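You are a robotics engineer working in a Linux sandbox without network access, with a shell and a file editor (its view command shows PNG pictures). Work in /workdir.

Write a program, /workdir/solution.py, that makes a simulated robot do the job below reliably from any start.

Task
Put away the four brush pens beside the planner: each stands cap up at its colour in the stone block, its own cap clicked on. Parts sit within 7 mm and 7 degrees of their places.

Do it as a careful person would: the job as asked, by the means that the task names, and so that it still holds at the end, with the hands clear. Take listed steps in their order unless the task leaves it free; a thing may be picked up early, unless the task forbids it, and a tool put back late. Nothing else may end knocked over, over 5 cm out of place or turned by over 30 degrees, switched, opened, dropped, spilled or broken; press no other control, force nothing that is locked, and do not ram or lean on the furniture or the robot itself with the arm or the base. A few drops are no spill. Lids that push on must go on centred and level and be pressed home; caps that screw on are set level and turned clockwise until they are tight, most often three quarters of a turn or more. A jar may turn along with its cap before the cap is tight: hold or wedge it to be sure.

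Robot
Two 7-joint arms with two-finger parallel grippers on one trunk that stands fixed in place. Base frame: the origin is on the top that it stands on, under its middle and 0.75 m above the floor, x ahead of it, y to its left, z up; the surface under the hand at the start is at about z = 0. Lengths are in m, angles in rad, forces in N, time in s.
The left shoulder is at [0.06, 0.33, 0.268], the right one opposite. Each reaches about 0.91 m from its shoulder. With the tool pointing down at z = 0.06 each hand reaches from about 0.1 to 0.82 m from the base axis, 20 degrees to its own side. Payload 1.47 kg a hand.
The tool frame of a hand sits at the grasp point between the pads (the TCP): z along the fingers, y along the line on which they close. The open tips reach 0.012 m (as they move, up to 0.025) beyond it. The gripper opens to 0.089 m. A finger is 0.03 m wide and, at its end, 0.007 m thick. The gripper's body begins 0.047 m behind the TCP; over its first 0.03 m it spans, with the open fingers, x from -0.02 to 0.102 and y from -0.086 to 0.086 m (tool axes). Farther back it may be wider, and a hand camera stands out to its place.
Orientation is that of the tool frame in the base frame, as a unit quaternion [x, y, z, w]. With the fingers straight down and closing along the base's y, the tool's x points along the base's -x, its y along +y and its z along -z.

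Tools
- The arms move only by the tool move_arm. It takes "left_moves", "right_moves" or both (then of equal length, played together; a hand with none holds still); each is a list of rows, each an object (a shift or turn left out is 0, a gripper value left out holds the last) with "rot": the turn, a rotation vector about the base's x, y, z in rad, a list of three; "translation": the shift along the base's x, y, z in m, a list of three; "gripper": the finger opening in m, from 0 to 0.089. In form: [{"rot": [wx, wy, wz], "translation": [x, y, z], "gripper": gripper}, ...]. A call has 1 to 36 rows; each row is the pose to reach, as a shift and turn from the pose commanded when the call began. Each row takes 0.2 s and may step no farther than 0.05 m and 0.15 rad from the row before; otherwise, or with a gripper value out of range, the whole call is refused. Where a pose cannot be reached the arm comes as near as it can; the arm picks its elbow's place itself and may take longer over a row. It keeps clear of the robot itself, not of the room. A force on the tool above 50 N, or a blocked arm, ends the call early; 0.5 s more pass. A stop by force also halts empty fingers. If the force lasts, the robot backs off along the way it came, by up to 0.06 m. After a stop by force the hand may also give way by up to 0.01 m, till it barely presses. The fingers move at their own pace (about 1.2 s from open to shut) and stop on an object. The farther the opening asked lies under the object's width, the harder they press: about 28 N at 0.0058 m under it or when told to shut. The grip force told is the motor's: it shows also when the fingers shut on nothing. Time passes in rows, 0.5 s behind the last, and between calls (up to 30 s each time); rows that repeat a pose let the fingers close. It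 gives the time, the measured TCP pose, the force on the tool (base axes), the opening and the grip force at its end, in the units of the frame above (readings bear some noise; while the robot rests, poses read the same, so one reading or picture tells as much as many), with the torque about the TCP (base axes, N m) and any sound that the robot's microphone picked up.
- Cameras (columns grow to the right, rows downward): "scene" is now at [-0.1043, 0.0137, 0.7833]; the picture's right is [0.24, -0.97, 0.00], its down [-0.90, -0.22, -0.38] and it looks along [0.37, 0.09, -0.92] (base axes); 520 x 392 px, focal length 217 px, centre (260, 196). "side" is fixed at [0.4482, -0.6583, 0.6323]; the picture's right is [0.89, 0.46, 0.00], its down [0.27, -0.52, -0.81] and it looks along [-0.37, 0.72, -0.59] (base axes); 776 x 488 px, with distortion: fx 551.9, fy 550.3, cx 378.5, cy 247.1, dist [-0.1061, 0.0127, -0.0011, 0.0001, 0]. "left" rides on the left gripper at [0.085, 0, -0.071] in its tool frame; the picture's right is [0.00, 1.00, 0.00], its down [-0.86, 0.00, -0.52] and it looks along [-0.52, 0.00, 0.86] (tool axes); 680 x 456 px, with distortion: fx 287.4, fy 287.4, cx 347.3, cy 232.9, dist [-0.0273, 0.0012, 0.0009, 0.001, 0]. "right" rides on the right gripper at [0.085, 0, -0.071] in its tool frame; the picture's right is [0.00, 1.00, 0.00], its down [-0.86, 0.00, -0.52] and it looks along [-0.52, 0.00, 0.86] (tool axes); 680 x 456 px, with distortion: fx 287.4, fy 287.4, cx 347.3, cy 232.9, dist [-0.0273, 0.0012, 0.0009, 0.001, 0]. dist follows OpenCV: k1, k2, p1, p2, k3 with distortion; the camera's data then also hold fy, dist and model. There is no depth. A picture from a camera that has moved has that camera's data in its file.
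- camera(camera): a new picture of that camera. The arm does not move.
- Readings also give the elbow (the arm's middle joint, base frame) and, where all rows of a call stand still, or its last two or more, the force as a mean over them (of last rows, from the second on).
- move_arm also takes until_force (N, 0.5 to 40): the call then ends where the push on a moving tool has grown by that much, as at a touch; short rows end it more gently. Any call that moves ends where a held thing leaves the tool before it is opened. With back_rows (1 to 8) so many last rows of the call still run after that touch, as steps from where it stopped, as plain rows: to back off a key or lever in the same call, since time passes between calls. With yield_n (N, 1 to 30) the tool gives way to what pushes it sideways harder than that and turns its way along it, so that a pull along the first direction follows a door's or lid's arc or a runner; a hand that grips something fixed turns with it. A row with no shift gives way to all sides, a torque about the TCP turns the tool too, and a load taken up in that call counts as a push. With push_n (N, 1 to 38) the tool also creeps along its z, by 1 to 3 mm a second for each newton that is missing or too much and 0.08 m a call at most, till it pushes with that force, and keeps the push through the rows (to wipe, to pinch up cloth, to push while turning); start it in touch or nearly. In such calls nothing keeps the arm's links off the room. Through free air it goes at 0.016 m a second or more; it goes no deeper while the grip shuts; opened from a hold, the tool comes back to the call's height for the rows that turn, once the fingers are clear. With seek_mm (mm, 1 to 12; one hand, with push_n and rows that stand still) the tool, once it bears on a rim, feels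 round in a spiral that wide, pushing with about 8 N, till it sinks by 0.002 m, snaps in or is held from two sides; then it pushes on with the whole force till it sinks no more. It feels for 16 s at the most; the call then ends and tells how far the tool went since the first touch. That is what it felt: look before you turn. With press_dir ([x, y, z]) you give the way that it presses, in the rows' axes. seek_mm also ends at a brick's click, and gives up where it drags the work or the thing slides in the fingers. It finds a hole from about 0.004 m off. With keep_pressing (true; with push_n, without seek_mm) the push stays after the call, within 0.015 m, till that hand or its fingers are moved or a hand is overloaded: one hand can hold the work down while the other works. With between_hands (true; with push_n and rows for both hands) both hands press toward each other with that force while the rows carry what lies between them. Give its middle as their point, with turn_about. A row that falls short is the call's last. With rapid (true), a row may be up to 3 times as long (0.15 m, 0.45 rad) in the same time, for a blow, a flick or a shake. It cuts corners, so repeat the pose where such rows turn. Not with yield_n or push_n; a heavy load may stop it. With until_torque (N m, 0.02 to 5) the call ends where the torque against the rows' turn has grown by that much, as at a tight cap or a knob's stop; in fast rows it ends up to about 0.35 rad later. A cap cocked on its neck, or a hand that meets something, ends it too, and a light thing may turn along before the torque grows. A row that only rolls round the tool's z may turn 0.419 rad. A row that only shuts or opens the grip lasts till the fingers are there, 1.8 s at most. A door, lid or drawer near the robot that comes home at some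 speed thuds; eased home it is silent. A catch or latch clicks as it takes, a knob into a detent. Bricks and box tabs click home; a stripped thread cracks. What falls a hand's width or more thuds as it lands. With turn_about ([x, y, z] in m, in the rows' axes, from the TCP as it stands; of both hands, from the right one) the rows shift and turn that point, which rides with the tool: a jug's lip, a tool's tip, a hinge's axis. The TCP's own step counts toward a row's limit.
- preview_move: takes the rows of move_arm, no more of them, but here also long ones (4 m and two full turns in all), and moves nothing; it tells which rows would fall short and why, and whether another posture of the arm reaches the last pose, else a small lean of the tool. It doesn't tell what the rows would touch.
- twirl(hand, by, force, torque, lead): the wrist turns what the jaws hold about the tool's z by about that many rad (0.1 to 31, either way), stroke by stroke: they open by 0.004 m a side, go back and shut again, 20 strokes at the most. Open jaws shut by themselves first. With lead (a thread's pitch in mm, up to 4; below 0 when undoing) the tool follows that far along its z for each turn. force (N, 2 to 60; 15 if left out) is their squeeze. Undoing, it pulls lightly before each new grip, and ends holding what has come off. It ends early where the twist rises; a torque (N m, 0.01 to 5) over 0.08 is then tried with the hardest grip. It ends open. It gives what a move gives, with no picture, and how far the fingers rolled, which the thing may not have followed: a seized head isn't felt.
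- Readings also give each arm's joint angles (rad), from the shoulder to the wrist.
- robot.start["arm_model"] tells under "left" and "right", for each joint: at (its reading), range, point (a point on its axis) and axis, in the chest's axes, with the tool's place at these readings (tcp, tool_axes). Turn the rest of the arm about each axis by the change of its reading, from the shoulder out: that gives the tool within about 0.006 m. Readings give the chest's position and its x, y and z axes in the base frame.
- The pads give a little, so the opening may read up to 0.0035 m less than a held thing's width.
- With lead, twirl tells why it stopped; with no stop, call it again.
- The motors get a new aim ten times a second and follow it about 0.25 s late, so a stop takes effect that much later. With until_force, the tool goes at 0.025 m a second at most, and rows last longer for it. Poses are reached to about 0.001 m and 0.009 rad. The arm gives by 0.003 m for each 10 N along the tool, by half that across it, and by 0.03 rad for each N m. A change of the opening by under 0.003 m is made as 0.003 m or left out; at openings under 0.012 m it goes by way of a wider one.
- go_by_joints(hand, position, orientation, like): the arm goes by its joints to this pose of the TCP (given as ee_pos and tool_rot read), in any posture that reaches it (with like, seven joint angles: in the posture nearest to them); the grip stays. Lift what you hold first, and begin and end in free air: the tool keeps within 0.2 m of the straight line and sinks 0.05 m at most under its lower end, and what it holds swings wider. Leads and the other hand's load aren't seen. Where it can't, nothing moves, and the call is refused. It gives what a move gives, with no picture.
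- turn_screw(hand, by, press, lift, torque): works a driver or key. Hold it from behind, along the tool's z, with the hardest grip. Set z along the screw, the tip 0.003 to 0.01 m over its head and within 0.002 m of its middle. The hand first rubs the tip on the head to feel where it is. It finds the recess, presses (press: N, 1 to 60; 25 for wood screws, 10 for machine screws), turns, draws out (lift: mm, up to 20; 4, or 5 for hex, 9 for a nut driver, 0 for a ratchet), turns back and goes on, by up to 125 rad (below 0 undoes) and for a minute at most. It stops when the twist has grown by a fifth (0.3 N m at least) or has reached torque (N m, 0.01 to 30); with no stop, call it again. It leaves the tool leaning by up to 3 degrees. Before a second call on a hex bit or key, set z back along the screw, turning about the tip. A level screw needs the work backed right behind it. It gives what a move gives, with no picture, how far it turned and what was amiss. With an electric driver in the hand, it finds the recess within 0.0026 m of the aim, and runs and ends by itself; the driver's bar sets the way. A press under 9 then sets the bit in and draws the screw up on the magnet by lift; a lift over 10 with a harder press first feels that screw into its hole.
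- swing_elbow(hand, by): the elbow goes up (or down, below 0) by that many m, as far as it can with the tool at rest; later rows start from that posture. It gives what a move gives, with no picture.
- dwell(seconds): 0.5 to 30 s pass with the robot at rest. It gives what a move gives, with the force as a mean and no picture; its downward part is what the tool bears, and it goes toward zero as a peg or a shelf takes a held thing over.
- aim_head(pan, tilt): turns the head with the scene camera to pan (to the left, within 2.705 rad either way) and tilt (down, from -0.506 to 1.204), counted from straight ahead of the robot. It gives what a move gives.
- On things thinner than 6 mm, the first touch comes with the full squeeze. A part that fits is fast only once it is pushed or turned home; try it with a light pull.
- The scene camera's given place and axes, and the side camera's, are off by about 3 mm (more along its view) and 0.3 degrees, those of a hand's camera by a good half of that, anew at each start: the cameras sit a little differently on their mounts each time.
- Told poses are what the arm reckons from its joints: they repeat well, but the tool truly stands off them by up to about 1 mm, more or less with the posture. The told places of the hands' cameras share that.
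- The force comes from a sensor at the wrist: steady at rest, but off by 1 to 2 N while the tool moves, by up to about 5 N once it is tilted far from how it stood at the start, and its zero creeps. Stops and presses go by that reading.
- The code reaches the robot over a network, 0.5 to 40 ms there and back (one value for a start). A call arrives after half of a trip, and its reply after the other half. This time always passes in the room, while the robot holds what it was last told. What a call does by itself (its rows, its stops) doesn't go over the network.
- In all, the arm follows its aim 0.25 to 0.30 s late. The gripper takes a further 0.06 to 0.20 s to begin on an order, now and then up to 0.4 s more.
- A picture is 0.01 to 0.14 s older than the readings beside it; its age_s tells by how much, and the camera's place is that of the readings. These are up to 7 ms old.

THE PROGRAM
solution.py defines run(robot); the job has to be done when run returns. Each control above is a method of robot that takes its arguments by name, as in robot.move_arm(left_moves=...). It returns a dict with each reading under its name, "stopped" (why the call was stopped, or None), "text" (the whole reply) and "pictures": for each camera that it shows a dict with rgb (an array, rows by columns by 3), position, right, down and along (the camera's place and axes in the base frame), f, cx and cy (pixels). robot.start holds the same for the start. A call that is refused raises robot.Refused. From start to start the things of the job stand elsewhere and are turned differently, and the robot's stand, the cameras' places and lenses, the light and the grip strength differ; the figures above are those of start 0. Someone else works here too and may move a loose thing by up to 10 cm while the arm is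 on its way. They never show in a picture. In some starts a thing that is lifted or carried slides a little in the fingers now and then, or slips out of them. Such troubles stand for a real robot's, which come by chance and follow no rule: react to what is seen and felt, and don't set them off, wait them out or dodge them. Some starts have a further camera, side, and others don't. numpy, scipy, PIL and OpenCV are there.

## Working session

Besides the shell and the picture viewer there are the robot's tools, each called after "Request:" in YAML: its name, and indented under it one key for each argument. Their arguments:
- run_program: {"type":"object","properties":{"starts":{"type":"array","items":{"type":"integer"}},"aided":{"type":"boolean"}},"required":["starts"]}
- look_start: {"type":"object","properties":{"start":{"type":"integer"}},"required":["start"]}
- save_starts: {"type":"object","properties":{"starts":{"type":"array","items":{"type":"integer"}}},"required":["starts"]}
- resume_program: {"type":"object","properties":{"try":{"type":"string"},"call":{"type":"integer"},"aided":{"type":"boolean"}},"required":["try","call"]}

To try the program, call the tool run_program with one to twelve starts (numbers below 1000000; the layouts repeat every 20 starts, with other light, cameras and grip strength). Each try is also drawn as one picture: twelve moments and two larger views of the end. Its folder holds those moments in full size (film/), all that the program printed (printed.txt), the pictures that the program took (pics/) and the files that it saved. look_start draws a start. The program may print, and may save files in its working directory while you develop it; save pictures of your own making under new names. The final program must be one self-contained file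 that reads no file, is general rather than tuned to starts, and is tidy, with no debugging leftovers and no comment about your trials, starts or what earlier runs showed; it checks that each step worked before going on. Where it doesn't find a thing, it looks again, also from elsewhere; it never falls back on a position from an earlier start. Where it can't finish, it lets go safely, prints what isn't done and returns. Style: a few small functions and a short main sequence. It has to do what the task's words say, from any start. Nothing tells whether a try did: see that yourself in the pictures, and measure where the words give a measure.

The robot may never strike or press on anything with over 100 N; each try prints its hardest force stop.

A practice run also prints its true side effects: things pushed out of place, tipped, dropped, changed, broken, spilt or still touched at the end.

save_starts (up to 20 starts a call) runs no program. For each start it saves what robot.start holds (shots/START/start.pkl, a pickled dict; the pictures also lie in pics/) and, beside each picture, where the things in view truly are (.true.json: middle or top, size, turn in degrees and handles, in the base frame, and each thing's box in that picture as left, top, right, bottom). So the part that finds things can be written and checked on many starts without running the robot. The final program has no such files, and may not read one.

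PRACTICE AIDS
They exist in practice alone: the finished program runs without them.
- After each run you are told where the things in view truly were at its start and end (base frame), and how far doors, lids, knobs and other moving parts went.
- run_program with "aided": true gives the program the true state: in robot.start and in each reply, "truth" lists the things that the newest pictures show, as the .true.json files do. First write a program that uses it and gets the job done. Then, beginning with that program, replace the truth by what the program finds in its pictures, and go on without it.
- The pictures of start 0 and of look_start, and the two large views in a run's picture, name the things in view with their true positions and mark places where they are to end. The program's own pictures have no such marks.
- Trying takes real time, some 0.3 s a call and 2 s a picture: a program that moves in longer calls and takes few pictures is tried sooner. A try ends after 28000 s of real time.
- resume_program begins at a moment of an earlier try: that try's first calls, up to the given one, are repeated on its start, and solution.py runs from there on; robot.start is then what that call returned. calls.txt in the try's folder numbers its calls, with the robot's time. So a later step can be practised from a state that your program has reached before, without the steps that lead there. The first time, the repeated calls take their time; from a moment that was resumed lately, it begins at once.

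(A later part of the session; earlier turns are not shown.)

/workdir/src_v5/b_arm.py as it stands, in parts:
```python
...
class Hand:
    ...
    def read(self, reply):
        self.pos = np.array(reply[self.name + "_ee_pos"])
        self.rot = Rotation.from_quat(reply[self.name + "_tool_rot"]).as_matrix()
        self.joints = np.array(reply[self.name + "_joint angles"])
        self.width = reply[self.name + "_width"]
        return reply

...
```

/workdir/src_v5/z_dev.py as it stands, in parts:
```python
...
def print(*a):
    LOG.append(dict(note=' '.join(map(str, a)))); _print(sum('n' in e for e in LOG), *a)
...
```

```bash
cd /workdir && sed -n 700,1080p solution.py
```

```text
    home, rot = upright_pose(held, angle, np.array([*block.holes[held.colour][:2], CAPPED_TOP - CAP_LENGTH]))
    tilted = frame(-heading(angle), -UP)
    look, ready = facing(block, tilted, aside), home + 0.045 * UP - 0.04 * heading(angle)
    return [(look, tilted, 0.013), ((look + ready) / 2, pitched(rot, np.pi / 4), 0.013),
            (ready - 0.03 * rot[:, 1], rot, 0.013), (ready + 0.03 * rot[:, 1], rot, 0.013),
            (home + ENTRY * UP, rot, NARROW), (home, rot, NARROW)]


DELIVERY = {"pen": pen_path, "cap": cap_path}


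# ---------------------------------------------------------------- the job

WORK_MIDDLE = np.array([0.3, 0.0, 0.0055])
LOOKOUTS = [(0.3, 0.03), (0.42, -0.18), (0.42, 0.18), (0.3, -0.3), (0.3, 0.3), (0.45, -0.42), (0.45, 0.42), (0.22, -0.1)]
PARKED = np.array([1.3, -0.2, -2.3, 1.85, -0.15, 1.4, -1.0])  # hand and elbow outward, the shoulder's bulge backward
PROBES = 0.001 * np.array([  # ahead and aside, to feel for a pen's tip or, more widely, for a hole
    [0, 0], [2, 0], [-2, 0], [4, 0], [-1, 1.6], [1, -1.6], [1, 1.6], [-1, -1.6], [-4, 0], [6, 0], [-3, -1.6], [3, 1.6]])
ATTEMPTS = 16


def nearest(rods, like, within):
    """The rod of the same kind that lies nearest to a given one, if it is near enough."""
    rods = [rod for rod in rods if rod.kind == like.kind and np.linalg.norm(rod.middle - like.middle) < within]
    return min(rods, key=lambda rod: np.linalg.norm(rod.middle - like.middle), default=None)


def in_tool(rod, pos, rot):
    return Rod(rod.kind, (rod.middle - pos) @ rot, rod.axis @ rot, colour=rod.colour)


def name_colours(rods, colours):
    """Give each of the colours to the rod that it fits, all of them at once."""
    for rod in rods:
        rod.colour = None
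    columns = [list(COLOURS).index(colour) for colour in colours]
    costs = np.array([rod.costs[columns] for rod in rods]).reshape(len(rods), len(columns))
    for i, k in zip(*linear_sum_assignment(costs)):
        rods[i].colour = colours[k]


class Job:
    def __init__(self, robot):
        self.hands = [Hand(robot, "left"), Hand(robot, "right")]
        self.hand, self.route, self.block, self.loose = self.hands[0], None, None, []
        self.to_do = {"pen": set(COLOURS), "cap": set(COLOURS)}
        self.filled = set()  # the holes that hold a pen, or may do so
        self.cleared = []  # the pens as they lay: free places
        self.tries = dict.fromkeys(COLOURS, 0)

    # ---- getting about

    def other(self, hand):
        return self.hands[hand is self.hands[0]]

    def posts(self, hand, but=None, reach=0.0):
        """All that an arm has to keep clear of, as upright cylinders, if the desk is free as far as reach."""
        posts = FIXED_POSTS + [[*each.base[:2], 0.06, 0, 0.3] for each in self.hands]
        posts += [[*self.other(hand).base[:2], 0.07, 0.22, 0.6], [1 + max(STORES_FRONT, reach), 0, 1, 0, STORES_TOP]]
        if self.block:
            posts += posts_of(self.block)
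            posts += [[*self.block.holes[colour][:2], 0.007, 0, CAPPED_TOP] for colour in self.filled - {but}]
        return np.array(posts)

    def park(self, hand):
        if np.abs(hand.joints - PARKED).max() > 0.2:
            hand.travel(PARKED, self.posts(hand))

    def call_on(self, hand):
        """Give one hand the desk to itself."""
        self.park(self.other(hand))
        self.hand = hand

    def plan_delivery(self, hand, held, aside=0.0):
        """The best way for a hand to face at a rod's hole: rating, bearing and the joint angles to begin in.
        To cap a pen, the hand has to see it with no other in line."""
        hole = self.block.holes[held.colour]
        beside = any(np.linalg.norm(self.block.holes[other] - hole) < 0.1 for other in self.filled - {held.colour})
        angles = [angle for angle in np.radians(np.arange(70, 300, 10))
                  if held.kind == "pen" or not beside or abs(heading(angle) @ self.block.row) < 0.75]
        paths = [DELIVERY[held.kind](self.block, held, angle, aside) for angle in angles]
        rating, index, joints = hand.plan(paths, self.posts(hand, but=held.colour))
        return rating, angles[index], joints

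    def choose_grasp(self, rod):
        """The hand, grip, route and posture that suit a rod and, if its colour is known, the way to its hole."""
        options = []
        for grip, hand in itertools.product(GRIPS, self.hands):
            if options and max(option[0] for option in options) >= 0.7 * grip.merit:
                break
            routes = [grasp_path(rod, grip, asides + CHANCE.uniform(-0.015, 0.015)) for asides in ASIDES]
            rating, index, joints = hand.plan(routes, self.posts(hand, reach=rod.middle[0] + 0.05), HALF_LENGTH[rod.kind])
            if rating > 0 and rod.colour and grip.way > 0:
                rating = min(rating, 3 * self.plan_delivery(hand, in_tool(rod, *grasp_pose(rod, grip)))[0])
            options.append((rating * grip.merit, hand, grip, routes[index], joints))
        rating, *choice = max(options, key=lambda option: option[0])
        if rating <= 0:
            raise Trouble(f"no hand can take the {rod.kind} at {rod.middle.round(2)}")
        return choice

    # ---- finding

    def overlook(self, spot):
        """Look down on the desk from above a spot; notes the block and gives what seems to lie about."""
        hand, rot = self.hands[int(spot[1] < 0)], pitched(frame(-heading(0), -UP), 0.5)
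        rating, _, joints = hand.plan([[(np.array([*spot, 0.44]) - rot @ CAMERA, rot, WIDE)]], self.posts(hand))
        if rating <= 0:
            return []
        self.call_on(hand)
        hand.travel(joints, self.posts(hand))
        pic = hand.picture()
        self.block = find_block(pic, spot, 0.28, self.block) or self.block
        rods = [rod for rod in find_rods(pic, WORK_MIDDLE, 0.6) if not self.behind_pens(rod, pic)]
        return sorted(rods, key=lambda rod: rod.middle[1])

    def behind_pens(self, rod, pic):
        """Whether a standing pen is in the line of sight, so that a part of it may have been taken for the rod."""
        sight = np.linspace(rod.middle + 0.3 * HALF_LENGTH[rod.kind] * rod.axis, pic["position"], 100)
        sight = sight[sight[:, 2] < CAPPED_TOP, :2]
        return any(np.linalg.norm(sight - self.block.holes[colour][:2], axis=1).min() < 0.012 for colour in self.filled)

    def inspect(self, rod, within):
        """Bring a hand over a rod and measure it from two places; gives the grip that will take it."""
        for _ in range(3):
            hand, grip, self.route, joints = self.choose_grasp(rod)
            self.call_on(hand)
            hand.travel(joints, self.posts(hand))
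            pics = []
            for pose in self.route[2:4]:
                hand.go(*pose)
                pics.insert(0, hand.picture())
            views = [nearest(find_rods(pic, rod.middle, 0.16, 0.0007), rod, within + 0.008) for pic in pics]
            found = None not in views and stereo_rod(pics, views)
            if not found or not nearest([found], rod, within) or not -0.005 < found.middle[2] < 0.07:
                break
            settled = np.linalg.norm(found.middle - rod.middle) < 0.02 and found.axis @ rod.axis > 0.98
            rod.middle, rod.axis, rod.costs = found.middle, found.axis, found.costs
            if settled:
                return grip
            hand.go(*self.route[0])
        raise Trouble(f"the {rod.kind} is not where it was")

    def confirm(self, rod):
        """Take a close look at what seems to be a rod; gives it back if it is one."""
        try:
            self.inspect(rod, within=0.035)
            self.hand.go(*self.route[0])
            return rod
        except Trouble:
            self.recover()

    def lying(self, kind, colour):
        return next((rod for rod in self.loose if (rod.kind, rod.colour) == (kind, colour)), None)

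    def survey(self):
        """Look from one place after another till all that is left to do is found."""
        known, self.loose = self.loose, []
        for spot in LOOKOUTS:
            for rod in self.overlook(spot):
                if self.block and not nearest(self.loose, rod, 0.025):
                    rod = nearest(known, rod, 0.015) or self.confirm(rod)
                    if rod and not nearest(self.loose, rod, 0.012):
                        self.loose.append(rod)
            for kind in self.to_do:
                name_colours([rod for rod in self.loose if rod.kind == kind], sorted(self.to_do["cap"]))
            if all(self.lying(kind, colour) for kind, colours in self.to_do.items() for colour in colours):
                break
        if self.block is None:
            raise Trouble("the block is not to be seen")

    # ---- handling

    def grasp(self, pos, rot):
        """Feel down to what a rod lies on and shut the fingers, narrower and a little aside if something is in
        their way. Tells how much higher than expected the rod lay."""
        hand = self.hand
        for opening, aside in ((NARROW, 0), (0.018, 0), (0.018, 0.002), (0.018, -0.002)):
            spot = pos + aside * rot[:, 1]
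            hand.go(spot + 0.02 * UP, rot, opening)
            touched = hand.move(spot - 0.006 * UP, rot, step=0.0015, until_force=2.5)["stopped"]
            higher = hand.pos[2] - pos[2] + 0.0007 if touched else 0.0
            if higher < 0.0055:
                hand.move(hand.pos + 0.0005 * UP)
                hand.move(grip=0.0)
                if hand.holds():
                    return higher
                hand.move(grip=NARROW)
            hand.move(hand.pos + 0.02 * UP)
        raise Trouble("the fingers get no hold")

    def pick(self, kind, colour):
        """Take a rod up; gives how it sits in the hand."""
        rod = self.lying(kind, colour)
        if rod is None:
            raise Trouble(f"the {colour} {kind} is not to be seen")
        self.loose.remove(rod)
        grip, hand = self.inspect(rod, within=0.012), self.hand
        flat = abs(rod.axis[2]) < 0.05
        if flat:
            rod.axis = unit(rod.axis * [1, 1, 0])
        pos, rot = grasp_pose(rod, grip)
        hand.go(pos + 0.085 * UP, rot, NARROW)
        rod.middle[2] += flat * self.grasp(pos, rot)
        self.route[-1] = hand.pos, hand.rot, NARROW
        held = in_tool(rod, hand.pos, hand.rot)
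        held.middle[1] = 0
        if kind == "cap" and grip.way > 0:
            held = held_cap(hand.picture(), hand, held, LENGTHWISE)
        hand.go(pos + 0.085 * UP)
        hand.go(self.route[0][0])
        hand.keep_hold()
        if grip.way < 0:
            self.route = self.better_place(rod, grip) or self.route
            raise Trouble(f"the {colour} {kind} has to be laid down the other way round")
        if kind == "pen" and flat:
            self.cleared.append(rod)
        return held

    def better_place(self, rod, grip):
        """The route to a free place from which the held rod, once laid there, can be taken the right way round."""
        for place, way in itertools.product(self.cleared, (1, -1)):
            laid = Rod(rod.kind, place.middle, way * place.axis, colour=rod.colour)
            route = grasp_path(laid, grip, ASIDES[0])
            if (not nearest(self.loose, laid, 0.04) and self.hand.plan([route], self.posts(self.hand))[0] > 0.1
                    and self.choose_grasp(laid)[1].way > 0):
                return route

    def approach(self, held):
        """Carry a rod to the block, find the block anew and turn the rod upright in front of its hole."""
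        hand = self.hand
        for aside in (0, 0.06, -0.06, 0):
            hole = self.block.holes[held.colour]
            rating, angle, joints = self.plan_delivery(hand, held, aside)
            if rating > 0:
                hand.travel(joints, self.posts(hand), HALF_LENGTH[held.kind])
                hand.keep_hold()
                block = find_block(hand.picture(), self.block.middle, 0.12, self.block)
                self.block = block or self.block
                if block and np.linalg.norm(block.holes[held.colour] - hole) < 0.01:
                    path = DELIVERY[held.kind](block, held, angle, aside)
                    hand.go(*path[2][:2])
                    return path, angle
        raise Trouble(f"the {hand.name} hand finds no way to the {held.colour} hole")

    def aim(self, held, hole, angle):
        """Bring the butt of the held pen over a hole, going by how the pen shows in the fingers."""
        hand = self.hand
        for _ in range(4):
            hand.keep_hold()
            seen = held_pen(hand.picture(), hand, held)
            held = seen or held
            above, rot = upright_pose(held, angle, hole + HOVER * UP)
            if seen and np.linalg.norm(above - hand.pos) < 0.003:
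                break
            hand.go(above, rot)
        if not seen:
            raise Trouble("the pen is not to be seen in the fingers")
        return held

    def stand(self, colour):
        held = self.pick("pen", colour)
        path, angle = self.approach(held)
        hand, hole = self.hand, self.block.holes[colour]
        self.filled.add(colour)
        held = self.aim(held, hole, angle)
        rim = hole - hand.rot @ (held.middle - PEN_LENGTH / 2 * held.axis)
        for probe in 1.5 * PROBES @ [heading(angle), heading(angle + np.pi / 2)]:
            hand.go(rim + probe + 0.006 * UP)
            hand.move(rim + probe - DEPTH * UP, step=0.002, until_force=8)
            hand.keep_hold()
            if hand.pos[2] < rim[2] - 0.01:
                break
            hand.go(hand.pos + 0.005 * UP)
        else:
            raise Trouble("the pen does not enter its hole")
        hand.move(grip=0.02)
        self.to_do["pen"].discard(colour)
        hand.go(hand.pos - 0.025 * heading(angle))
        hand.go(hand.pos + 0.06 * UP - 0.02 * heading(angle))
        hand.go(*path[0][:2])

    def lean(self, path, colour):
        """How far the neck of a standing pen is off its hole, as seen from two places."""
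        pics, upright = [], np.array([*self.block.holes[colour][:2], NECK])
        for pose in path[2:4]:
            self.hand.go(*pose[:2])
            pics.append(self.hand.picture())
        lines = [(standing_pen(pic, upright), UP) for pic in pics]
        seen = all(point is not None for point, _ in lines)
        lean = stereo_line(pics, lines, upright)[0] - upright if seen else None
        if lean is None or np.linalg.norm(lean) > 0.01:
            self.to_do["pen"].add(colour)
            raise Trouble(f"the {colour} pen is not to be seen in its hole")
        self.to_do["pen"].discard(colour)
        return lean

    def slip_on(self, held, tip, angle):
        """Lower the held cap over a pen's brush, a little elsewhere each time that it catches; tells if it went on.
        The cap may have slid in the fingers, so its mouth is looked at each time."""
        hand, entry = self.hand, upright_pose(held, angle, tip)[0]
        hand.go(entry - 0.03 * heading(angle))
        for probe in PROBES @ [heading(angle), heading(angle + np.pi / 2)]:
            hand.keep_hold()
            spot = upright_pose(held_cap(hand.picture(), hand, held, DEPTHWISE), angle, tip + probe)[0]
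            hand.go(spot)
            if not hand.move(spot - 0.034 * UP, step=0.002, until_force=2.5)["stopped"]:
                return True
            hand.keep_hold()
            hand.go(np.array([*hand.pos[:2], entry[2]]))
        hand.go(entry - 0.03 * heading(angle))
        return False

    def cap(self, colour):
        held = self.pick("cap", colour)
        path, angle = self.approach(held)
        hand, over = self.hand, np.array([*self.block.holes[colour][:2], CAPPED_TOP - CAP_LENGTH + ENTRY])
        for _ in range(2):
            lean = self.lean(path, colour)
            if self.slip_on(held, over + 1.2 * lean + 0.0005 * heading(angle), angle):
                break
        else:
            raise Trouble("the cap does not go onto its pen")
        beyond = np.array([*(hand.pos - 0.6 * lean)[:2], path[-1][0][2] - 0.012])
        if not any("snap" in hand.move(beyond, step=0.002, until_force=force)["text"] for force in (10, 16, 24)):
            raise Trouble("the cap does not click")
        hand.move(grip=NARROW)
        self.to_do["cap"].discard(colour)
        hand.go(hand.pos - 0.04 * heading(angle))
        hand.go(*path[0][:2])

    def recover(self):
        """Draw the hand out from among the things, and lay what it holds back where that came from."""
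        hand = self.hand
        if hand.pos[2] < CLEAR:
            if hand.holds():
                hand.move(hand.pos + 0.065 * UP)
            else:
                hand.move(grip=min(max(hand.width + 0.004, NARROW), WIDE))
            hand.move(hand.pos - 0.045 * hand.rot[:, 2])
            hand.move(hand.pos + max(CLEAR + 0.03 - hand.pos[2], 0) * UP)
        if hand.holds():
            pos, rot, _ = self.route[-1]
            hand.travel(hand.plan([self.route], self.posts(hand))[2], self.posts(hand), held=0.09)
            hand.go(*self.route[4][:2])
            hand.move(pos, rot, step=0.004, until_force=2)
            hand.move(grip=NARROW)
            hand.go(*self.route[4][:2])
            hand.go(*self.route[0])
        if hand.width < WIDE - 0.005:
            hand.move(grip=WIDE)

    def crowding(self, colour):
        """How near the loose things of a colour lie to the other colours' holes."""
        return min((np.linalg.norm(rod.middle - hole) for rod in self.loose if rod.colour == colour
                    for other, hole in self.block.holes.items() if other != colour), default=1)

    def work(self):
        """Finish one colour after another; those that keep failing go last."""
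        self.survey()
        for *_, colour in sorted((self.tries[each] // 3, self.crowding(each), each) for each in self.to_do["cap"]):
            self.tries[colour] += 1
            if self.lying("pen", colour) or colour not in self.filled:
                self.stand(colour)
            self.cap(colour)


def run(robot):
    job = Job(robot)
    for attempt in range(ATTEMPTS + 3):
        try:
            job.recover()
            if job.to_do["cap"] and attempt < ATTEMPTS:
                job.work()
            for hand in job.hands:
                job.park(hand)
            break
        except Exception as trouble:  # whatever went wrong, the hand has to let go safely
            print(f"Trying again: {trouble}.")
    for kind, colours in job.to_do.items():
        if colours:
            print(f"Not done: {kind} of {', '.join(sorted(colours))}.")
```

```bash
cd /workdir && cat build.sh; tail -c 60 src/b_arm.py | cat -A | tail -3; tail -c 60 src/c_see.py | cat -A | tail -3
python3 - <<'E'
import re
for f in ['b_arm','c_see']:
    p=f'src/{f}.py'; s=open(p).read().rstrip('\n')+'\n\n\n'; open(p,'w').write(s)
E
./build.sh; grep -n -B3 -A2 '^# -----' solution.py | cut -c1-90
python3 - <<'E'
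import ast,re
src=open('/workdir/solution.py').read(); t=ast.parse(src)
names=set()
for n in ast.walk(t):
    if isinstance(n,(ast.FunctionDef,ast.ClassDef)): names.add(n.name)
for n in t.body:
    if isinstance(n,ast.Assign):
        for x in ast.walk(n):
            if isinstance(x,ast.Name) and isinstance(x.ctx,ast.Store): names.add(x.id)
    if isinstance(n,(ast.Import,ast.ImportFrom)):
        for a in n.names: names.add(a.asname or a.name)
print('unused:',[k for k in names if len(re.findall(r'\b'+k+r'\b',src))<2])
print('max line',max(map(len,src.splitlines())), 'open(' in src, 'truth' in src)
E
cp solution.py final_v1.py; md5sum solution.py
```

```text
#!/bin/bash
cd /workdir
cat src/a_head.py src/b_arm.py src/c_see.py src/d_paths.py src/e_job.py > sol.py
cp sol.py solution.py
if [ "$1" = dev ] || [ "$1" = drop ]; then cat src/z_dev.py >> solution.py; fi
if [ "$1" = drop ]; then cat src/z_drop.py >> solution.py; fi
python3 -m py_compile solution.py && wc -l solution.py
 arm was stopped: {reply['stopped']}")$
        return True$
$
fts[best] * side if np.min(edges, 0)[best] > 0.75 else None$
1083 solution.py
55-    return rot @ Rotation.from_euler("XY", [roll, pitch]).as_matrix()
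56-
57-
58:# ---------------------------------------------------------------- the arms
59-
60-def upright_shoulder(joints):
--
215-        return True
216-
217-
218:# ---------------------------------------------------------------- seeing
219-
220-COLOURS = {"ochre": (155, 120, 55), "sand": (195, 175, 150), "sage": (95, 105, 80), "r
--
626-    return neck + shifts[best] * side if np.min(edges, 0)[best] > 0.75 else None
627-
628-
629:# ---------------------------------------------------------------- paths
630-
631-FIXED_POSTS = [  # x, y, radius, bottom, top: the head's pole and the crowded far corn
--
711-DELIVERY = {"pen": pen_path, "cap": cap_path}
712-
713-
714:# ---------------------------------------------------------------- the job
715-
716-WORK_MIDDLE = np.array([0.3, 0.0, 0.0055])
unused: ['run', '__post_init__']
max line 125 False False
e3782ebf3c95e4b9ea72add3d0572c6b  solution.py
```

Request:
run_program:
  starts: [100,101,102,103,104,105,106,107,108,109,110,111]
  aided: false

```text
start 100: the program ran to its end; ended at 469 s after 292 calls; force stops 0; side effects: none; picture: runs/025_start100/film.png
truly, at the start (base frame, m): stone pen block middle [0.143, -0.087, 0.028], turned 110.0 degrees; ochre brush pen middle [0.237, 0.324, 0.005], turned -93.0 degrees; sand brush pen middle [0.274, 0.36, 0.005], turned -114.0 degrees; sage brush pen middle [0.414, -0.009, 0.017], turned 6.0 degrees; rose brush pen middle [0.291, -0.13, 0.005], turned 149.0 degrees; ochre pen cap middle [0.156, 0.195, 0.006], turned -90.0 degrees; sand pen cap middle [0.201, -0.235, 0.006], turned -90.0 degrees; sage pen cap middle [0.336, 0.155, 0.017], turned 143.0 degrees; rose pen cap middle [0.165, 0.27, 0.006], turned -95.0 degrees; sepia fineliner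 cap middle [0.619, -0.137, 0.122], turned 0.0 degrees; black fineliner cap middle [0.619, -0.111, 0.122], turned 0.0 degrees; blush highlighter cap middle [0.619, -0.163, 0.122], turned 0.0 degrees; left calendar page middle [0.401, 0.214, 0.012], its own corners [[0.288, 0.259, 0.014], [0.315, 0.124, 0.009], [0.516, 0.168, 0.009], [0.485, 0.302, 0.014]], 100% lying open; planner cover middle [0.401, 0.217, 0.007], turned to 177.9 degrees (shut 0.0, open 180.0); binder clip lever middle [0.384, 0.282, 0.015], turned to 32.4 degrees (shut 0.0, open 67.0); bookmark ribbon middle [0.281, 0.124, 0.002], its own corners [[0.314, 0.125, 0.006], [0.313, 0.134, 0.006], [0.248, 0.123, 0.0], [0.25, 0.114, 0.0]], 100% lying open
truly, at the end (base frame, m): stone pen block middle [0.143, -0.087, 0.028], turned 110.0 degrees; ochre brush pen middle [0.161, -0.154, 0.102], turned 41.0 degrees; sand brush pen middle [0.144, -0.111, 0.102], turned 109.0 degrees; sage brush pen middle [0.129, -0.067, 0.102], turned 141.0 degrees; rose brush pen middle [0.114, -0.024, 0.102], turned -80.0 degrees; ochre pen cap middle [0.161, -0.154, 0.177], turned -110.0 degrees; sand pen cap middle [0.144, -0.111, 0.177], turned -70.0 degrees; sage pen cap middle [0.13, -0.067, 0.177], turned -69.0 degrees; rose pen cap middle [0.113, -0.025, 0.177], turned -69.0 degrees; ink pad lid middle [0.349, 0.65, 0.014], turned to -0.0 degrees (shut 0.0, open 175.0); sepia ink pad middle [0.35, 0.65, 0.006], turned -90.0 degrees; swatch card middle [0.21, 0.65, 0.0], its own corners [[0.166, 0.697, 0.0], [0.181, 0.593, 0.0], [0.254, 0.603, 0.0], [0.239, 0.707, 0.0]], 100% lying open; shopping card middle [0.29, 0.83, 0.0], its own corners [[0.258, 0.885, 0.0], [0.249, 0.781, 0.0], [0.322, 0.774, 0.0], [0.332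, 0.879, 0.0]], 100% lying open; 'to do' stamp middle [0.438, 0.702, 0.017], turned -78.0 degrees; print key middle [0.266, -0.532, 0.039], slid to -0.0 (shut 0.0, open 0.002); punch plunger middle [0.442, 0.85, 0.043], slid to -0.0 (shut 0.0, open 0.007)
truly, parts that move: planner cover turns from 0 (shut) to 180 (open) degrees: 177.9 at the start, 177.9 to 177.9 on the way, 177.9 at the end; binder clip lever turns from 0 (shut) to 67 (open) degrees: 32.4 at the start, 32.1 to 33.7 on the way, 32.4 at the end; cassette flap turns from 0 (shut) to 110 (open) degrees: -0 at the start, -0 to -0 on the way, -0 at the end; print key slides from 0 (shut) to 2 (open) mm: -0 at the start, -0 to -0 on the way, -0 at the end; label printer's power key slides from 0 (shut) to 2 (open) mm: -0 at the start, -0 to -0 on the way, -0 at the end; binder clip lever turns from 0 (shut) to 68 (open) degrees: 31.4 at the start, 31.4 to 31.4 on the way, 31.4 at the end; ink pad lid turns from 0 (shut) to 175 (open) degrees: -0 at the start, -0 to -0 on the way, -0 at the end; punch plunger slides from 0 (shut) to 7 (open) mm: -0 at the start, -0 to -0 on the way, -0 at the end

start 101: the program ran to its end; ended at 442 s after 278 calls; force stops 0; side effects: none; picture: runs/025_start101/film.png
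truly, at the start (base frame, m): stone pen block middle [0.186, -0.125, 0.028], turned 120.0 degrees; ochre brush pen middle [0.295, 0.265, 0.005], turned -88.0 degrees; sand brush pen middle [0.324, 0.31, 0.005], turned -114.0 degrees; sage brush pen middle [0.428, -0.078, 0.017], turned 2.0 degrees; rose brush pen middle [0.367, -0.167, 0.005], turned 154.0 degrees; ochre pen cap middle [0.226, 0.129, 0.006], turned -85.0 degrees; sand pen cap middle [0.251, -0.285, 0.006], turned -90.0 degrees; sage pen cap middle [0.363, 0.091, 0.017], turned 139.0 degrees; rose pen cap middle [0.206, 0.22, 0.006], turned -90.0 degrees; left calendar page middle [0.433, 0.145, 0.012], its own corners [[0.324, 0.199, 0.014], [0.34, 0.062, 0.009], [0.544, 0.09, 0.009], [0.524, 0.226, 0.014]], 100% lying open; planner cover middle [0.432, 0.148, 0.007], turned to 177.9 degrees (shut 0.0, open 180.0); right calendar page middle [0.452, 0.007, 0.013], its own corners [[0.34, 0.062, 0.009], [0.361, -0.074, 0.014], [0.561, -0.047, 0.014], [0.544, 0.09, 0.009]], 100% lying open; review page middle [0.452, 0.007, 0.012], its own corners [[0.34, 0.062, 0.009], [0.361, -0.074, 0.014], [0.561, -0.047, 0.014], [0.544, 0.09, 0.009]], 100% lying open; blush highlighter cap middle [0.669, -0.213, 0.122], turned 0.0 degrees; bookmark ribbon middle [0.306, 0.065, 0.002], its own corners [[0.339, 0.063, 0.006], [0.339, 0.072, 0.006], [0.273, 0.066, 0.0], [0.274, 0.057, 0.0]], 100% lying open; sepia fineliner cap middle [0.669, -0.187, 0.122], turned 0.0 degrees
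truly, at the end (base frame, m): stone pen block middle [0.186, -0.125, 0.028], turned 120.0 degrees; ochre brush pen middle [0.214, -0.188, 0.102], turned 38.0 degrees; sand brush pen middle [0.191, -0.148, 0.102], turned 110.0 degrees; sage brush pen middle [0.168, -0.108, 0.102], turned 144.0 degrees; rose brush pen middle [0.147, -0.068, 0.102], turned -70.0 degrees; ochre pen cap middle [0.214, -0.188, 0.177], turned -100.0 degrees; sand pen cap middle [0.191, -0.148, 0.177], turned -61.0 degrees; sage pen cap middle [0.168, -0.108, 0.177], turned -60.0 degrees; rose pen cap middle [0.147, -0.068, 0.177], turned -61.0 degrees; shopping card middle [0.34, 0.78, 0.0], its own corners [[0.308, 0.835, 0.0], [0.299, 0.731, 0.0], [0.372, 0.724, 0.0], [0.382, 0.829, 0.0]], 100% lying open; print key middle [0.316, -0.582, 0.039], slid to -0.0 (shut 0.0, open 0.002); swatch card middle [0.26, 0.6, 0.0], its own corners [[0.216, 0.647, 0.0], [0.231, 0.543, 0.0], [0.304, 0.553, 0.0], [0.289, 0.657, 0.0]], 100% lying open; label printer's power key middle [0.316, -0.534, 0.039], slid to -0.0 (shut 0.0, open 0.002); ink pad lid middle [0.399, 0.6, 0.014], turned to -0.0 degrees (shut 0.0, open 175.0); label printer middle [0.36, -0.56, 0.018], turned -90.0 degrees; cassette flap middle [0.39, -0.56, 0.035], turned to -0.0 degrees (shut 0.0, open 110.0)
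truly, parts that move: planner cover turns from 0 (shut) to 180 (open) degrees: 177.9 at the start, 177.9 to 177.9 on the way, 177.9 at the end; cassette flap turns from 0 (shut) to 110 (open) degrees: -0 at the start, -0 to -0 on the way, -0 at the end; label printer's power key slides from 0 (shut) to 2 (open) mm: -0 at the start, -0 to -0 on the way, -0 at the end; print key slides from 0 (shut) to 2 (open) mm: -0 at the start, -0 to -0 on the way, -0 at the end; binder clip lever turns from 0 (shut) to 68 (open) degrees: 31.4 at the start, 31.4 to 31.4 on the way, 31.4 at the end; binder clip lever turns from 0 (shut) to 67 (open) degrees: 32.2 at the start, 32 to 32.5 on the way, 32.5 at the end; planner spine turns from -2 (shut) to 93 (open) degrees: 89 at the start, 89 to 89 on the way, 89 at the end; ink pad lid turns from 0 (shut) to 175 (open) degrees: -0 at the start, -0 to -0 on the way, -0 at the end

start 102: the program ran to its end; ended at 443 s after 273 calls; force stops 0; side effects: none; picture: runs/025_start102/film.png
truly, at the start (base frame, m): stone pen block middle [0.184, -0.097, 0.028], turned 109.0 degrees; ochre brush pen middle [0.292, 0.277, 0.005], turned -90.0 degrees; sand brush pen middle [0.324, 0.31, 0.005], turned -114.0 degrees; sage brush pen middle [0.461, -0.072, 0.017], turned 19.0 degrees; rose brush pen middle [0.367, -0.167, 0.005], turned 154.0 degrees; ochre pen cap middle [0.219, 0.143, 0.006], turned -86.0 degrees; sand pen cap middle [0.251, -0.285, 0.006], turned -90.0 degrees; sage pen cap middle [0.348, 0.071, 0.017], turned 156.0 degrees; rose pen cap middle [0.206, 0.22, 0.006], turned -90.0 degrees; sepia fineliner cap middle [0.669, -0.187, 0.122], turned 0.0 degrees; blush highlighter cap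 middle [0.669, -0.213, 0.122], turned 0.0 degrees; black fineliner cap middle [0.669, -0.161, 0.122], turned 0.0 degrees; left calendar page middle [0.398, 0.143, 0.012], its own corners [[0.278, 0.162, 0.014], [0.335, 0.036, 0.009], [0.521, 0.123, 0.009], [0.461, 0.247, 0.014]], 100% lying open; binder clip lever middle [0.506, -0.042, 0.015], turned to 31.4 degrees (shut 0.0, open 68.0); planner cover middle [0.397, 0.145, 0.007], turned to 177.9 degrees (shut 0.0, open 180.0); binder clip lever middle [0.366, 0.205, 0.015], turned to 32.8 degrees (shut 0.0, open 67.0)
truly, at the end (base frame, m): stone pen block middle [0.184, -0.097, 0.028], turned 109.0 degrees; ochre brush pen middle [0.2, -0.165, 0.102], turned 21.0 degrees; sand brush pen middle [0.184, -0.122, 0.102], turned 110.0 degrees; sage brush pen middle [0.169, -0.078, 0.102], turned 141.0 degrees; rose brush pen middle [0.155, -0.034, 0.102], turned -80.0 degrees; ochre pen cap middle [0.199, -0.165, 0.177], turned -109.0 degrees; sand pen cap middle [0.184, -0.122, 0.177], turned -70.0 degrees; sage pen cap middle [0.169, -0.078, 0.177], turned -69.0 degrees; rose pen cap middle [0.155, -0.034, 0.177], turned -70.0 degrees; shopping card middle [0.34, 0.78, 0.0], its own corners [[0.308, 0.835, 0.0], [0.299, 0.731, 0.0], [0.372, 0.724, 0.0], [0.382, 0.829, 0.0]], 100% lying open; print key middle [0.316, -0.582, 0.039], slid to -0.0 (shut 0.0, open 0.002); swatch card middle [0.26, 0.6, 0.0], its own corners [[0.216, 0.647, 0.0], [0.231, 0.543, 0.0], [0.304, 0.553, 0.0], [0.289, 0.657, 0.0]], 100% lying open; label printer's power key middle [0.316, -0.534, 0.039], slid to -0.0 (shut 0.0, open 0.002); ink pad lid middle [0.399, 0.6, 0.014], turned to -0.0 degrees (shut 0.0, open 175.0); label printer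 middle [0.36, -0.56, 0.018], turned -90.0 degrees; cassette flap middle [0.39, -0.56, 0.035], turned to -0.0 degrees (shut 0.0, open 110.0)
truly, parts that move: binder clip lever turns from 0 (shut) to 68 (open) degrees: 31.4 at the start, 31.4 to 31.4 on the way, 31.4 at the end; planner cover turns from 0 (shut) to 180 (open) degrees: 177.9 at the start, 177.9 to 177.9 on the way, 177.9 at the end; binder clip lever turns from 0 (shut) to 67 (open) degrees: 32.8 at the start, 32.8 to 32.8 on the way, 32.8 at the end; cassette flap turns from 0 (shut) to 110 (open) degrees: -0 at the start, -0 to -0 on the way, -0 at the end; label printer's power key slides from 0 (shut) to 2 (open) mm: -0 at the start, -0 to -0 on the way, -0 at the end; print key slides from 0 (shut) to 2 (open) mm: -0 at the start, -0 to -0 on the way, -0 at the end; binder clip lever turns from 0 (shut) to 68 (open) degrees: 31.4 at the start, 31.4 to 31.4 on the way, 31.4 at the end; binder clip lever turns from 0 (shut) to 67 (open) degrees: 32.8 at the start, 32 to 34 on the way, 32.7 at the end

start 103: the program ran to its end; ended at 514 s after 305 calls; force stops 0; side effects: none; picture: runs/025_start103/film.png
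truly, at the start (base frame, m): stone pen block middle [0.195, -0.137, 0.028], turned 116.0 degrees; ochre brush pen middle [0.287, 0.225, 0.005], turned -93.0 degrees; sand brush pen middle [0.266, 0.301, 0.005], turned -108.0 degrees; sage brush pen middle [0.448, -0.121, 0.017], turned 9.0 degrees; rose brush pen middle [0.349, -0.228, 0.005], turned 149.0 degrees; ochre pen cap middle [0.206, 0.095, 0.006], turned -90.0 degrees; sand pen cap middle [0.257, -0.299, 0.006], turned -84.0 degrees; sage pen cap middle [0.362, 0.039, 0.017], turned 146.0 degrees; rose pen cap middle [0.222, 0.172, 0.006], turned -95.0 degrees; HB pencil middle [0.516, -0.435, 0.004], turned -90.0 degrees; blush highlighter cap middle [0.669, -0.263, 0.122], turned 0.0 degrees; 2B pencil middle [0.516, -0.468, 0.004], turned -92.0 degrees; sepia fineliner cap middle [0.669, -0.237, 0.122], turned 0.0 degrees; black fineliner cap middle [0.669, -0.211, 0.122], turned 0.0 degrees; left calendar page middle [0.424, 0.101, 0.012], its own corners [[0.309, 0.141, 0.014], [0.343, 0.007, 0.009], [0.542, 0.061, 0.009], [0.504, 0.193, 0.014]], 100% lying open; planner cover middle [0.424, 0.104, 0.007], turned to 177.9 degrees (shut 0.0, open 180.0)
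truly, at the end (base frame, m): stone pen block middle [0.195, -0.137, 0.028], turned 116.0 degrees; ochre brush pen middle [0.219, -0.202, 0.102], turned 40.0 degrees; sand brush pen middle [0.199, -0.161, 0.102], turned 101.0 degrees; sage brush pen middle [0.178, -0.119, 0.102], turned 149.0 degrees; rose brush pen middle [0.159, -0.079, 0.102], turned -71.0 degrees; ochre pen cap middle [0.219, -0.202, 0.177], turned -110.0 degrees; sand pen cap middle [0.199, -0.161, 0.177], turned -60.0 degrees; sage pen cap middle [0.178, -0.119, 0.177], turned -59.0 degrees; rose pen cap middle [0.159, -0.079, 0.177], turned -70.0 degrees; print key middle [0.316, -0.632, 0.039], slid to -0.0 (shut 0.0, open 0.002); shopping card middle [0.34, 0.73, 0.0], its own corners [[0.308, 0.786, 0.0], [0.299, 0.681, 0.0], [0.372, 0.674, 0.0], [0.381, 0.779, 0.0]], 100% lying open; label printer's power key middle [0.316, -0.584, 0.039], slid to -0.0 (shut 0.0, open 0.002); label printer middle [0.36, -0.61, 0.018], turned -90.0 degrees; cassette flap middle [0.39, -0.61, 0.035], turned to -0.0 degrees (shut 0.0, open 110.0); misspelt label middle [0.245, -0.59, 0.0], turned -66.0 degrees; punch plunger middle [0.492, 0.75, 0.043], slid to -0.0 (shut 0.0, open 0.007)
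truly, parts that move: planner cover turns from 0 (shut) to 180 (open) degrees: 177.9 at the start, 177.9 to 177.9 on the way, 177.9 at the end; print key slides from 0 (shut) to 2 (open) mm: -0 at the start, -0 to -0 on the way, -0 at the end; label printer's power key slides from 0 (shut) to 2 (open) mm: -0 at the start, -0 to -0 on the way, -0 at the end; cassette flap turns from 0 (shut) to 110 (open) degrees: -0 at the start, -0 to -0 on the way, -0 at the end; binder clip lever turns from 0 (shut) to 67 (open) degrees: 32.5 at the start, 32.1 to 33.8 on the way, 32.9 at the end; binder clip lever turns from 0 (shut) to 68 (open) degrees: 31.4 at the start, 31.4 to 31.4 on the way, 31.4 at the end; planner spine turns from -2 (shut) to 93 (open) degrees: 89 at the start, 89 to 89 on the way, 89 at the end; punch plunger slides from 0 (shut) to 7 (open) mm: -0 at the start, -0 to -0 on the way, -0 at the end

start 104: the program ran to its end; ended at 493 s after 294 calls; force stops 0; side effects: none; picture: runs/025_start104/film.png
truly, at the start (base frame, m): stone pen block middle [0.196, -0.228, 0.028], turned -76.0 degrees; ochre brush pen middle [0.287, 0.174, 0.005], turned -93.0 degrees; sand brush pen middle [0.324, 0.21, 0.005], turned -114.0 degrees; sage brush pen middle [0.432, -0.184, 0.017], turned 7.0 degrees; rose brush pen middle [0.367, -0.267, 0.005], turned 154.0 degrees; ochre pen cap middle [0.206, 0.045, 0.006], turned -90.0 degrees; sand pen cap middle [0.251, -0.385, 0.006], turned -90.0 degrees; sage pen cap middle [0.352, -0.021, 0.017], turned 144.0 degrees; rose pen cap middle [0.206, 0.12, 0.006], turned -90.0 degrees; left calendar page middle [0.416, 0.039, 0.012], its own corners [[0.303, 0.083, 0.014], [0.332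, -0.052, 0.009], [0.532, -0.006, 0.009], [0.499, 0.128, 0.014]], 100% lying open; planner cover middle [0.416, 0.042, 0.007], turned to 177.9 degrees (shut 0.0, open 180.0); right calendar page middle [0.447, -0.097, 0.013], its own corners [[0.332, -0.052, 0.009], [0.364, -0.186, 0.014], [0.561, -0.141, 0.014], [0.532, -0.006, 0.009]], 100% lying open; review page middle [0.447, -0.097, 0.012], its own corners [[0.332, -0.052, 0.009], [0.364, -0.186, 0.014], [0.561, -0.141, 0.014], [0.532, -0.006, 0.009]], 100% lying open; binder clip lever middle [0.398, 0.107, 0.015], turned to 32.4 degrees (shut 0.0, open 67.0); planner middle [0.45, -0.101, 0.007], turned -77.0 degrees; wire binder clip middle [0.396, 0.118, 0.002], turned 100.0 degrees
truly, at the end (base frame, m): stone pen block middle [0.196, -0.228, 0.028], turned -76.0 degrees; ochre brush pen middle [0.186, -0.16, 0.102], turned 141.0 degrees; sand brush pen middle [0.197, -0.205, 0.102], turned 100.0 degrees; sage brush pen middle [0.208, -0.249, 0.102], turned 129.0 degrees; rose brush pen middle [0.219, -0.294, 0.102], turned -69.0 degrees; ochre pen cap middle [0.186, -0.16, 0.177], turned -31.0 degrees; sand pen cap middle [0.197, -0.205, 0.177], turned -80.0 degrees; sage pen cap middle [0.207, -0.248, 0.177], turned -68.0 degrees; rose pen cap middle [0.219, -0.294, 0.177], turned -70.0 degrees; print key middle [0.316, -0.682, 0.039], slid to -0.0 (shut 0.0, open 0.002); label printer's power key middle [0.316, -0.634, 0.039], slid to -0.0 (shut 0.0, open 0.002); label printer middle [0.36, -0.66, 0.018], turned -90.0 degrees; cassette flap middle [0.39, -0.66, 0.035], turned to -0.0 degrees (shut 0.0, open 110.0); shopping card middle [0.34, 0.68, 0.0], its own corners [[0.308, 0.735, 0.0], [0.299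, 0.631, 0.0], [0.372, 0.624, 0.0], [0.382, 0.729, 0.0]], 100% lying open; misspelt label middle [0.245, -0.64, 0.0], turned -66.0 degrees; punch plunger middle [0.492, 0.7, 0.043], slid to -0.0 (shut 0.0, open 0.007)
truly, parts that move: planner cover turns from 0 (shut) to 180 (open) degrees: 177.9 at the start, 177.9 to 177.9 on the way, 177.9 at the end; binder clip lever turns from 0 (shut) to 67 (open) degrees: 32.4 at the start, 31.9 to 33.5 on the way, 32.2 at the end; print key slides from 0 (shut) to 2 (open) mm: -0 at the start, -0 to -0 on the way, -0 at the end; label printer's power key slides from 0 (shut) to 2 (open) mm: -0 at the start, -0 to -0 on the way, -0 at the end; cassette flap turns from 0 (shut) to 110 (open) degrees: -0 at the start, -0 to -0 on the way, -0 at the end; binder clip lever turns from 0 (shut) to 68 (open) degrees: 31.4 at the start, 31.4 to 31.4 on the way, 31.4 at the end; ink pad lid turns from 0 (shut) to 175 (open) degrees: -0 at the start, -0 to -0 on the way, -0 at the end; binder clip lever turns from 0 (shut) to 68 (open) degrees: 31.4 at the start, 31.4 to 31.4 on the way, 31.4 at the end

start 105: the program ran to its end; ended at 439 s after 273 calls; force stops 0; side effects: none; picture: runs/025_start105/film.png
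truly, at the start (base frame, m): stone pen block middle [0.206, -0.094, 0.028], turned -80.0 degrees; ochre brush pen middle [0.287, 0.274, 0.005], turned -93.0 degrees; sand brush pen middle [0.324, 0.31, 0.005], turned -114.0 degrees; sage brush pen middle [0.424, -0.068, 0.017], turned 14.0 degrees; rose brush pen middle [0.357, -0.177, 0.005], turned 151.0 degrees; ochre pen cap middle [0.206, 0.145, 0.006], turned -90.0 degrees; sand pen cap middle [0.251, -0.285, 0.006], turned -90.0 degrees; sage pen cap middle [0.324, 0.083, 0.017], turned 152.0 degrees; rose pen cap middle [0.216, 0.218, 0.006], turned -93.0 degrees; left calendar page middle [0.38, 0.151, 0.012], its own corners [[0.261, 0.18, 0.014], [0.307, 0.05, 0.009], [0.5, 0.122, 0.009], [0.45, 0.25, 0.014]], 100% lying open; binder clip lever middle [0.353, 0.216, 0.015], turned to 32.3 degrees (shut 0.0, open 67.0); planner cover middle [0.379, 0.153, 0.007], turned to 177.9 degrees (shut 0.0, open 180.0); blush highlighter cap middle [0.669, -0.213, 0.122], turned 0.0 degrees; sepia fineliner cap middle [0.669, -0.187, 0.122], turned 0.0 degrees; wire binder clip middle [0.35, 0.227, 0.002], turned 108.0 degrees; black fineliner cap middle [0.669, -0.161, 0.122], turned 0.0 degrees
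truly, at the end (base frame, m): stone pen block middle [0.206, -0.094, 0.028], turned -80.0 degrees; ochre brush pen middle [0.201, -0.025, 0.102], turned 142.0 degrees; sand brush pen middle [0.209, -0.071, 0.102], turned 120.0 degrees; sage brush pen middle [0.217, -0.116, 0.102], turned 130.0 degrees; rose brush pen middle [0.225, -0.161, 0.102], turned -60.0 degrees; ochre pen cap middle [0.201, -0.025, 0.177], turned -40.0 degrees; sand pen cap middle [0.209, -0.071, 0.177], turned -70.0 degrees; sage pen cap middle [0.217, -0.116, 0.177], turned -77.0 degrees; rose pen cap middle [0.225, -0.161, 0.177], turned -69.0 degrees; shopping card middle [0.34, 0.78, 0.0], its own corners [[0.308, 0.835, 0.0], [0.299, 0.731, 0.0], [0.372, 0.724, 0.0], [0.382, 0.829, 0.0]], 100% lying open; print key middle [0.316, -0.582, 0.039], slid to -0.0 (shut 0.0, open 0.002); swatch card middle [0.26, 0.6, 0.0], its own corners [[0.216, 0.647, 0.0], [0.231, 0.543, 0.0], [0.304, 0.553, 0.0], [0.289, 0.657, 0.0]], 100% lying open; label printer's power key middle [0.316, -0.534, 0.039], slid to -0.0 (shut 0.0, open 0.002); ink pad lid middle [0.399, 0.6, 0.014], turned to -0.0 degrees (shut 0.0, open 175.0); label printer middle [0.36, -0.56, 0.018], turned -90.0 degrees; cassette flap middle [0.39, -0.56, 0.035], turned to -0.0 degrees (shut 0.0, open 110.0)
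truly, parts that move: binder clip lever turns from 0 (shut) to 67 (open) degrees: 32.3 at the start, 32.1 to 33.7 on the way, 33.7 at the end; planner cover turns from 0 (shut) to 180 (open) degrees: 177.9 at the start, 177.9 to 178 on the way, 177.9 at the end; cassette flap turns from 0 (shut) to 110 (open) degrees: -0 at the start, -0 to -0 on the way, -0 at the end; label printer's power key slides from 0 (shut) to 2 (open) mm: -0 at the start, -0 to -0 on the way, -0 at the end; print key slides from 0 (shut) to 2 (open) mm: -0 at the start, -0 to -0 on the way, -0 at the end; binder clip lever turns from 0 (shut) to 68 (open) degrees: 31.4 at the start, 31.4 to 31.4 on the way, 31.4 at the end; planner spine turns from -2 (shut) to 93 (open) degrees: 89 at the start, 89 to 89 on the way, 89 at the end; ink pad lid turns from 0 (shut) to 175 (open) degrees: -0 at the start, -0 to -0 on the way, -0 at the end

start 106: the program ran to its end; ended at 455 s after 282 calls; force stops 0; side effects: none; picture: runs/025_start106/film.png
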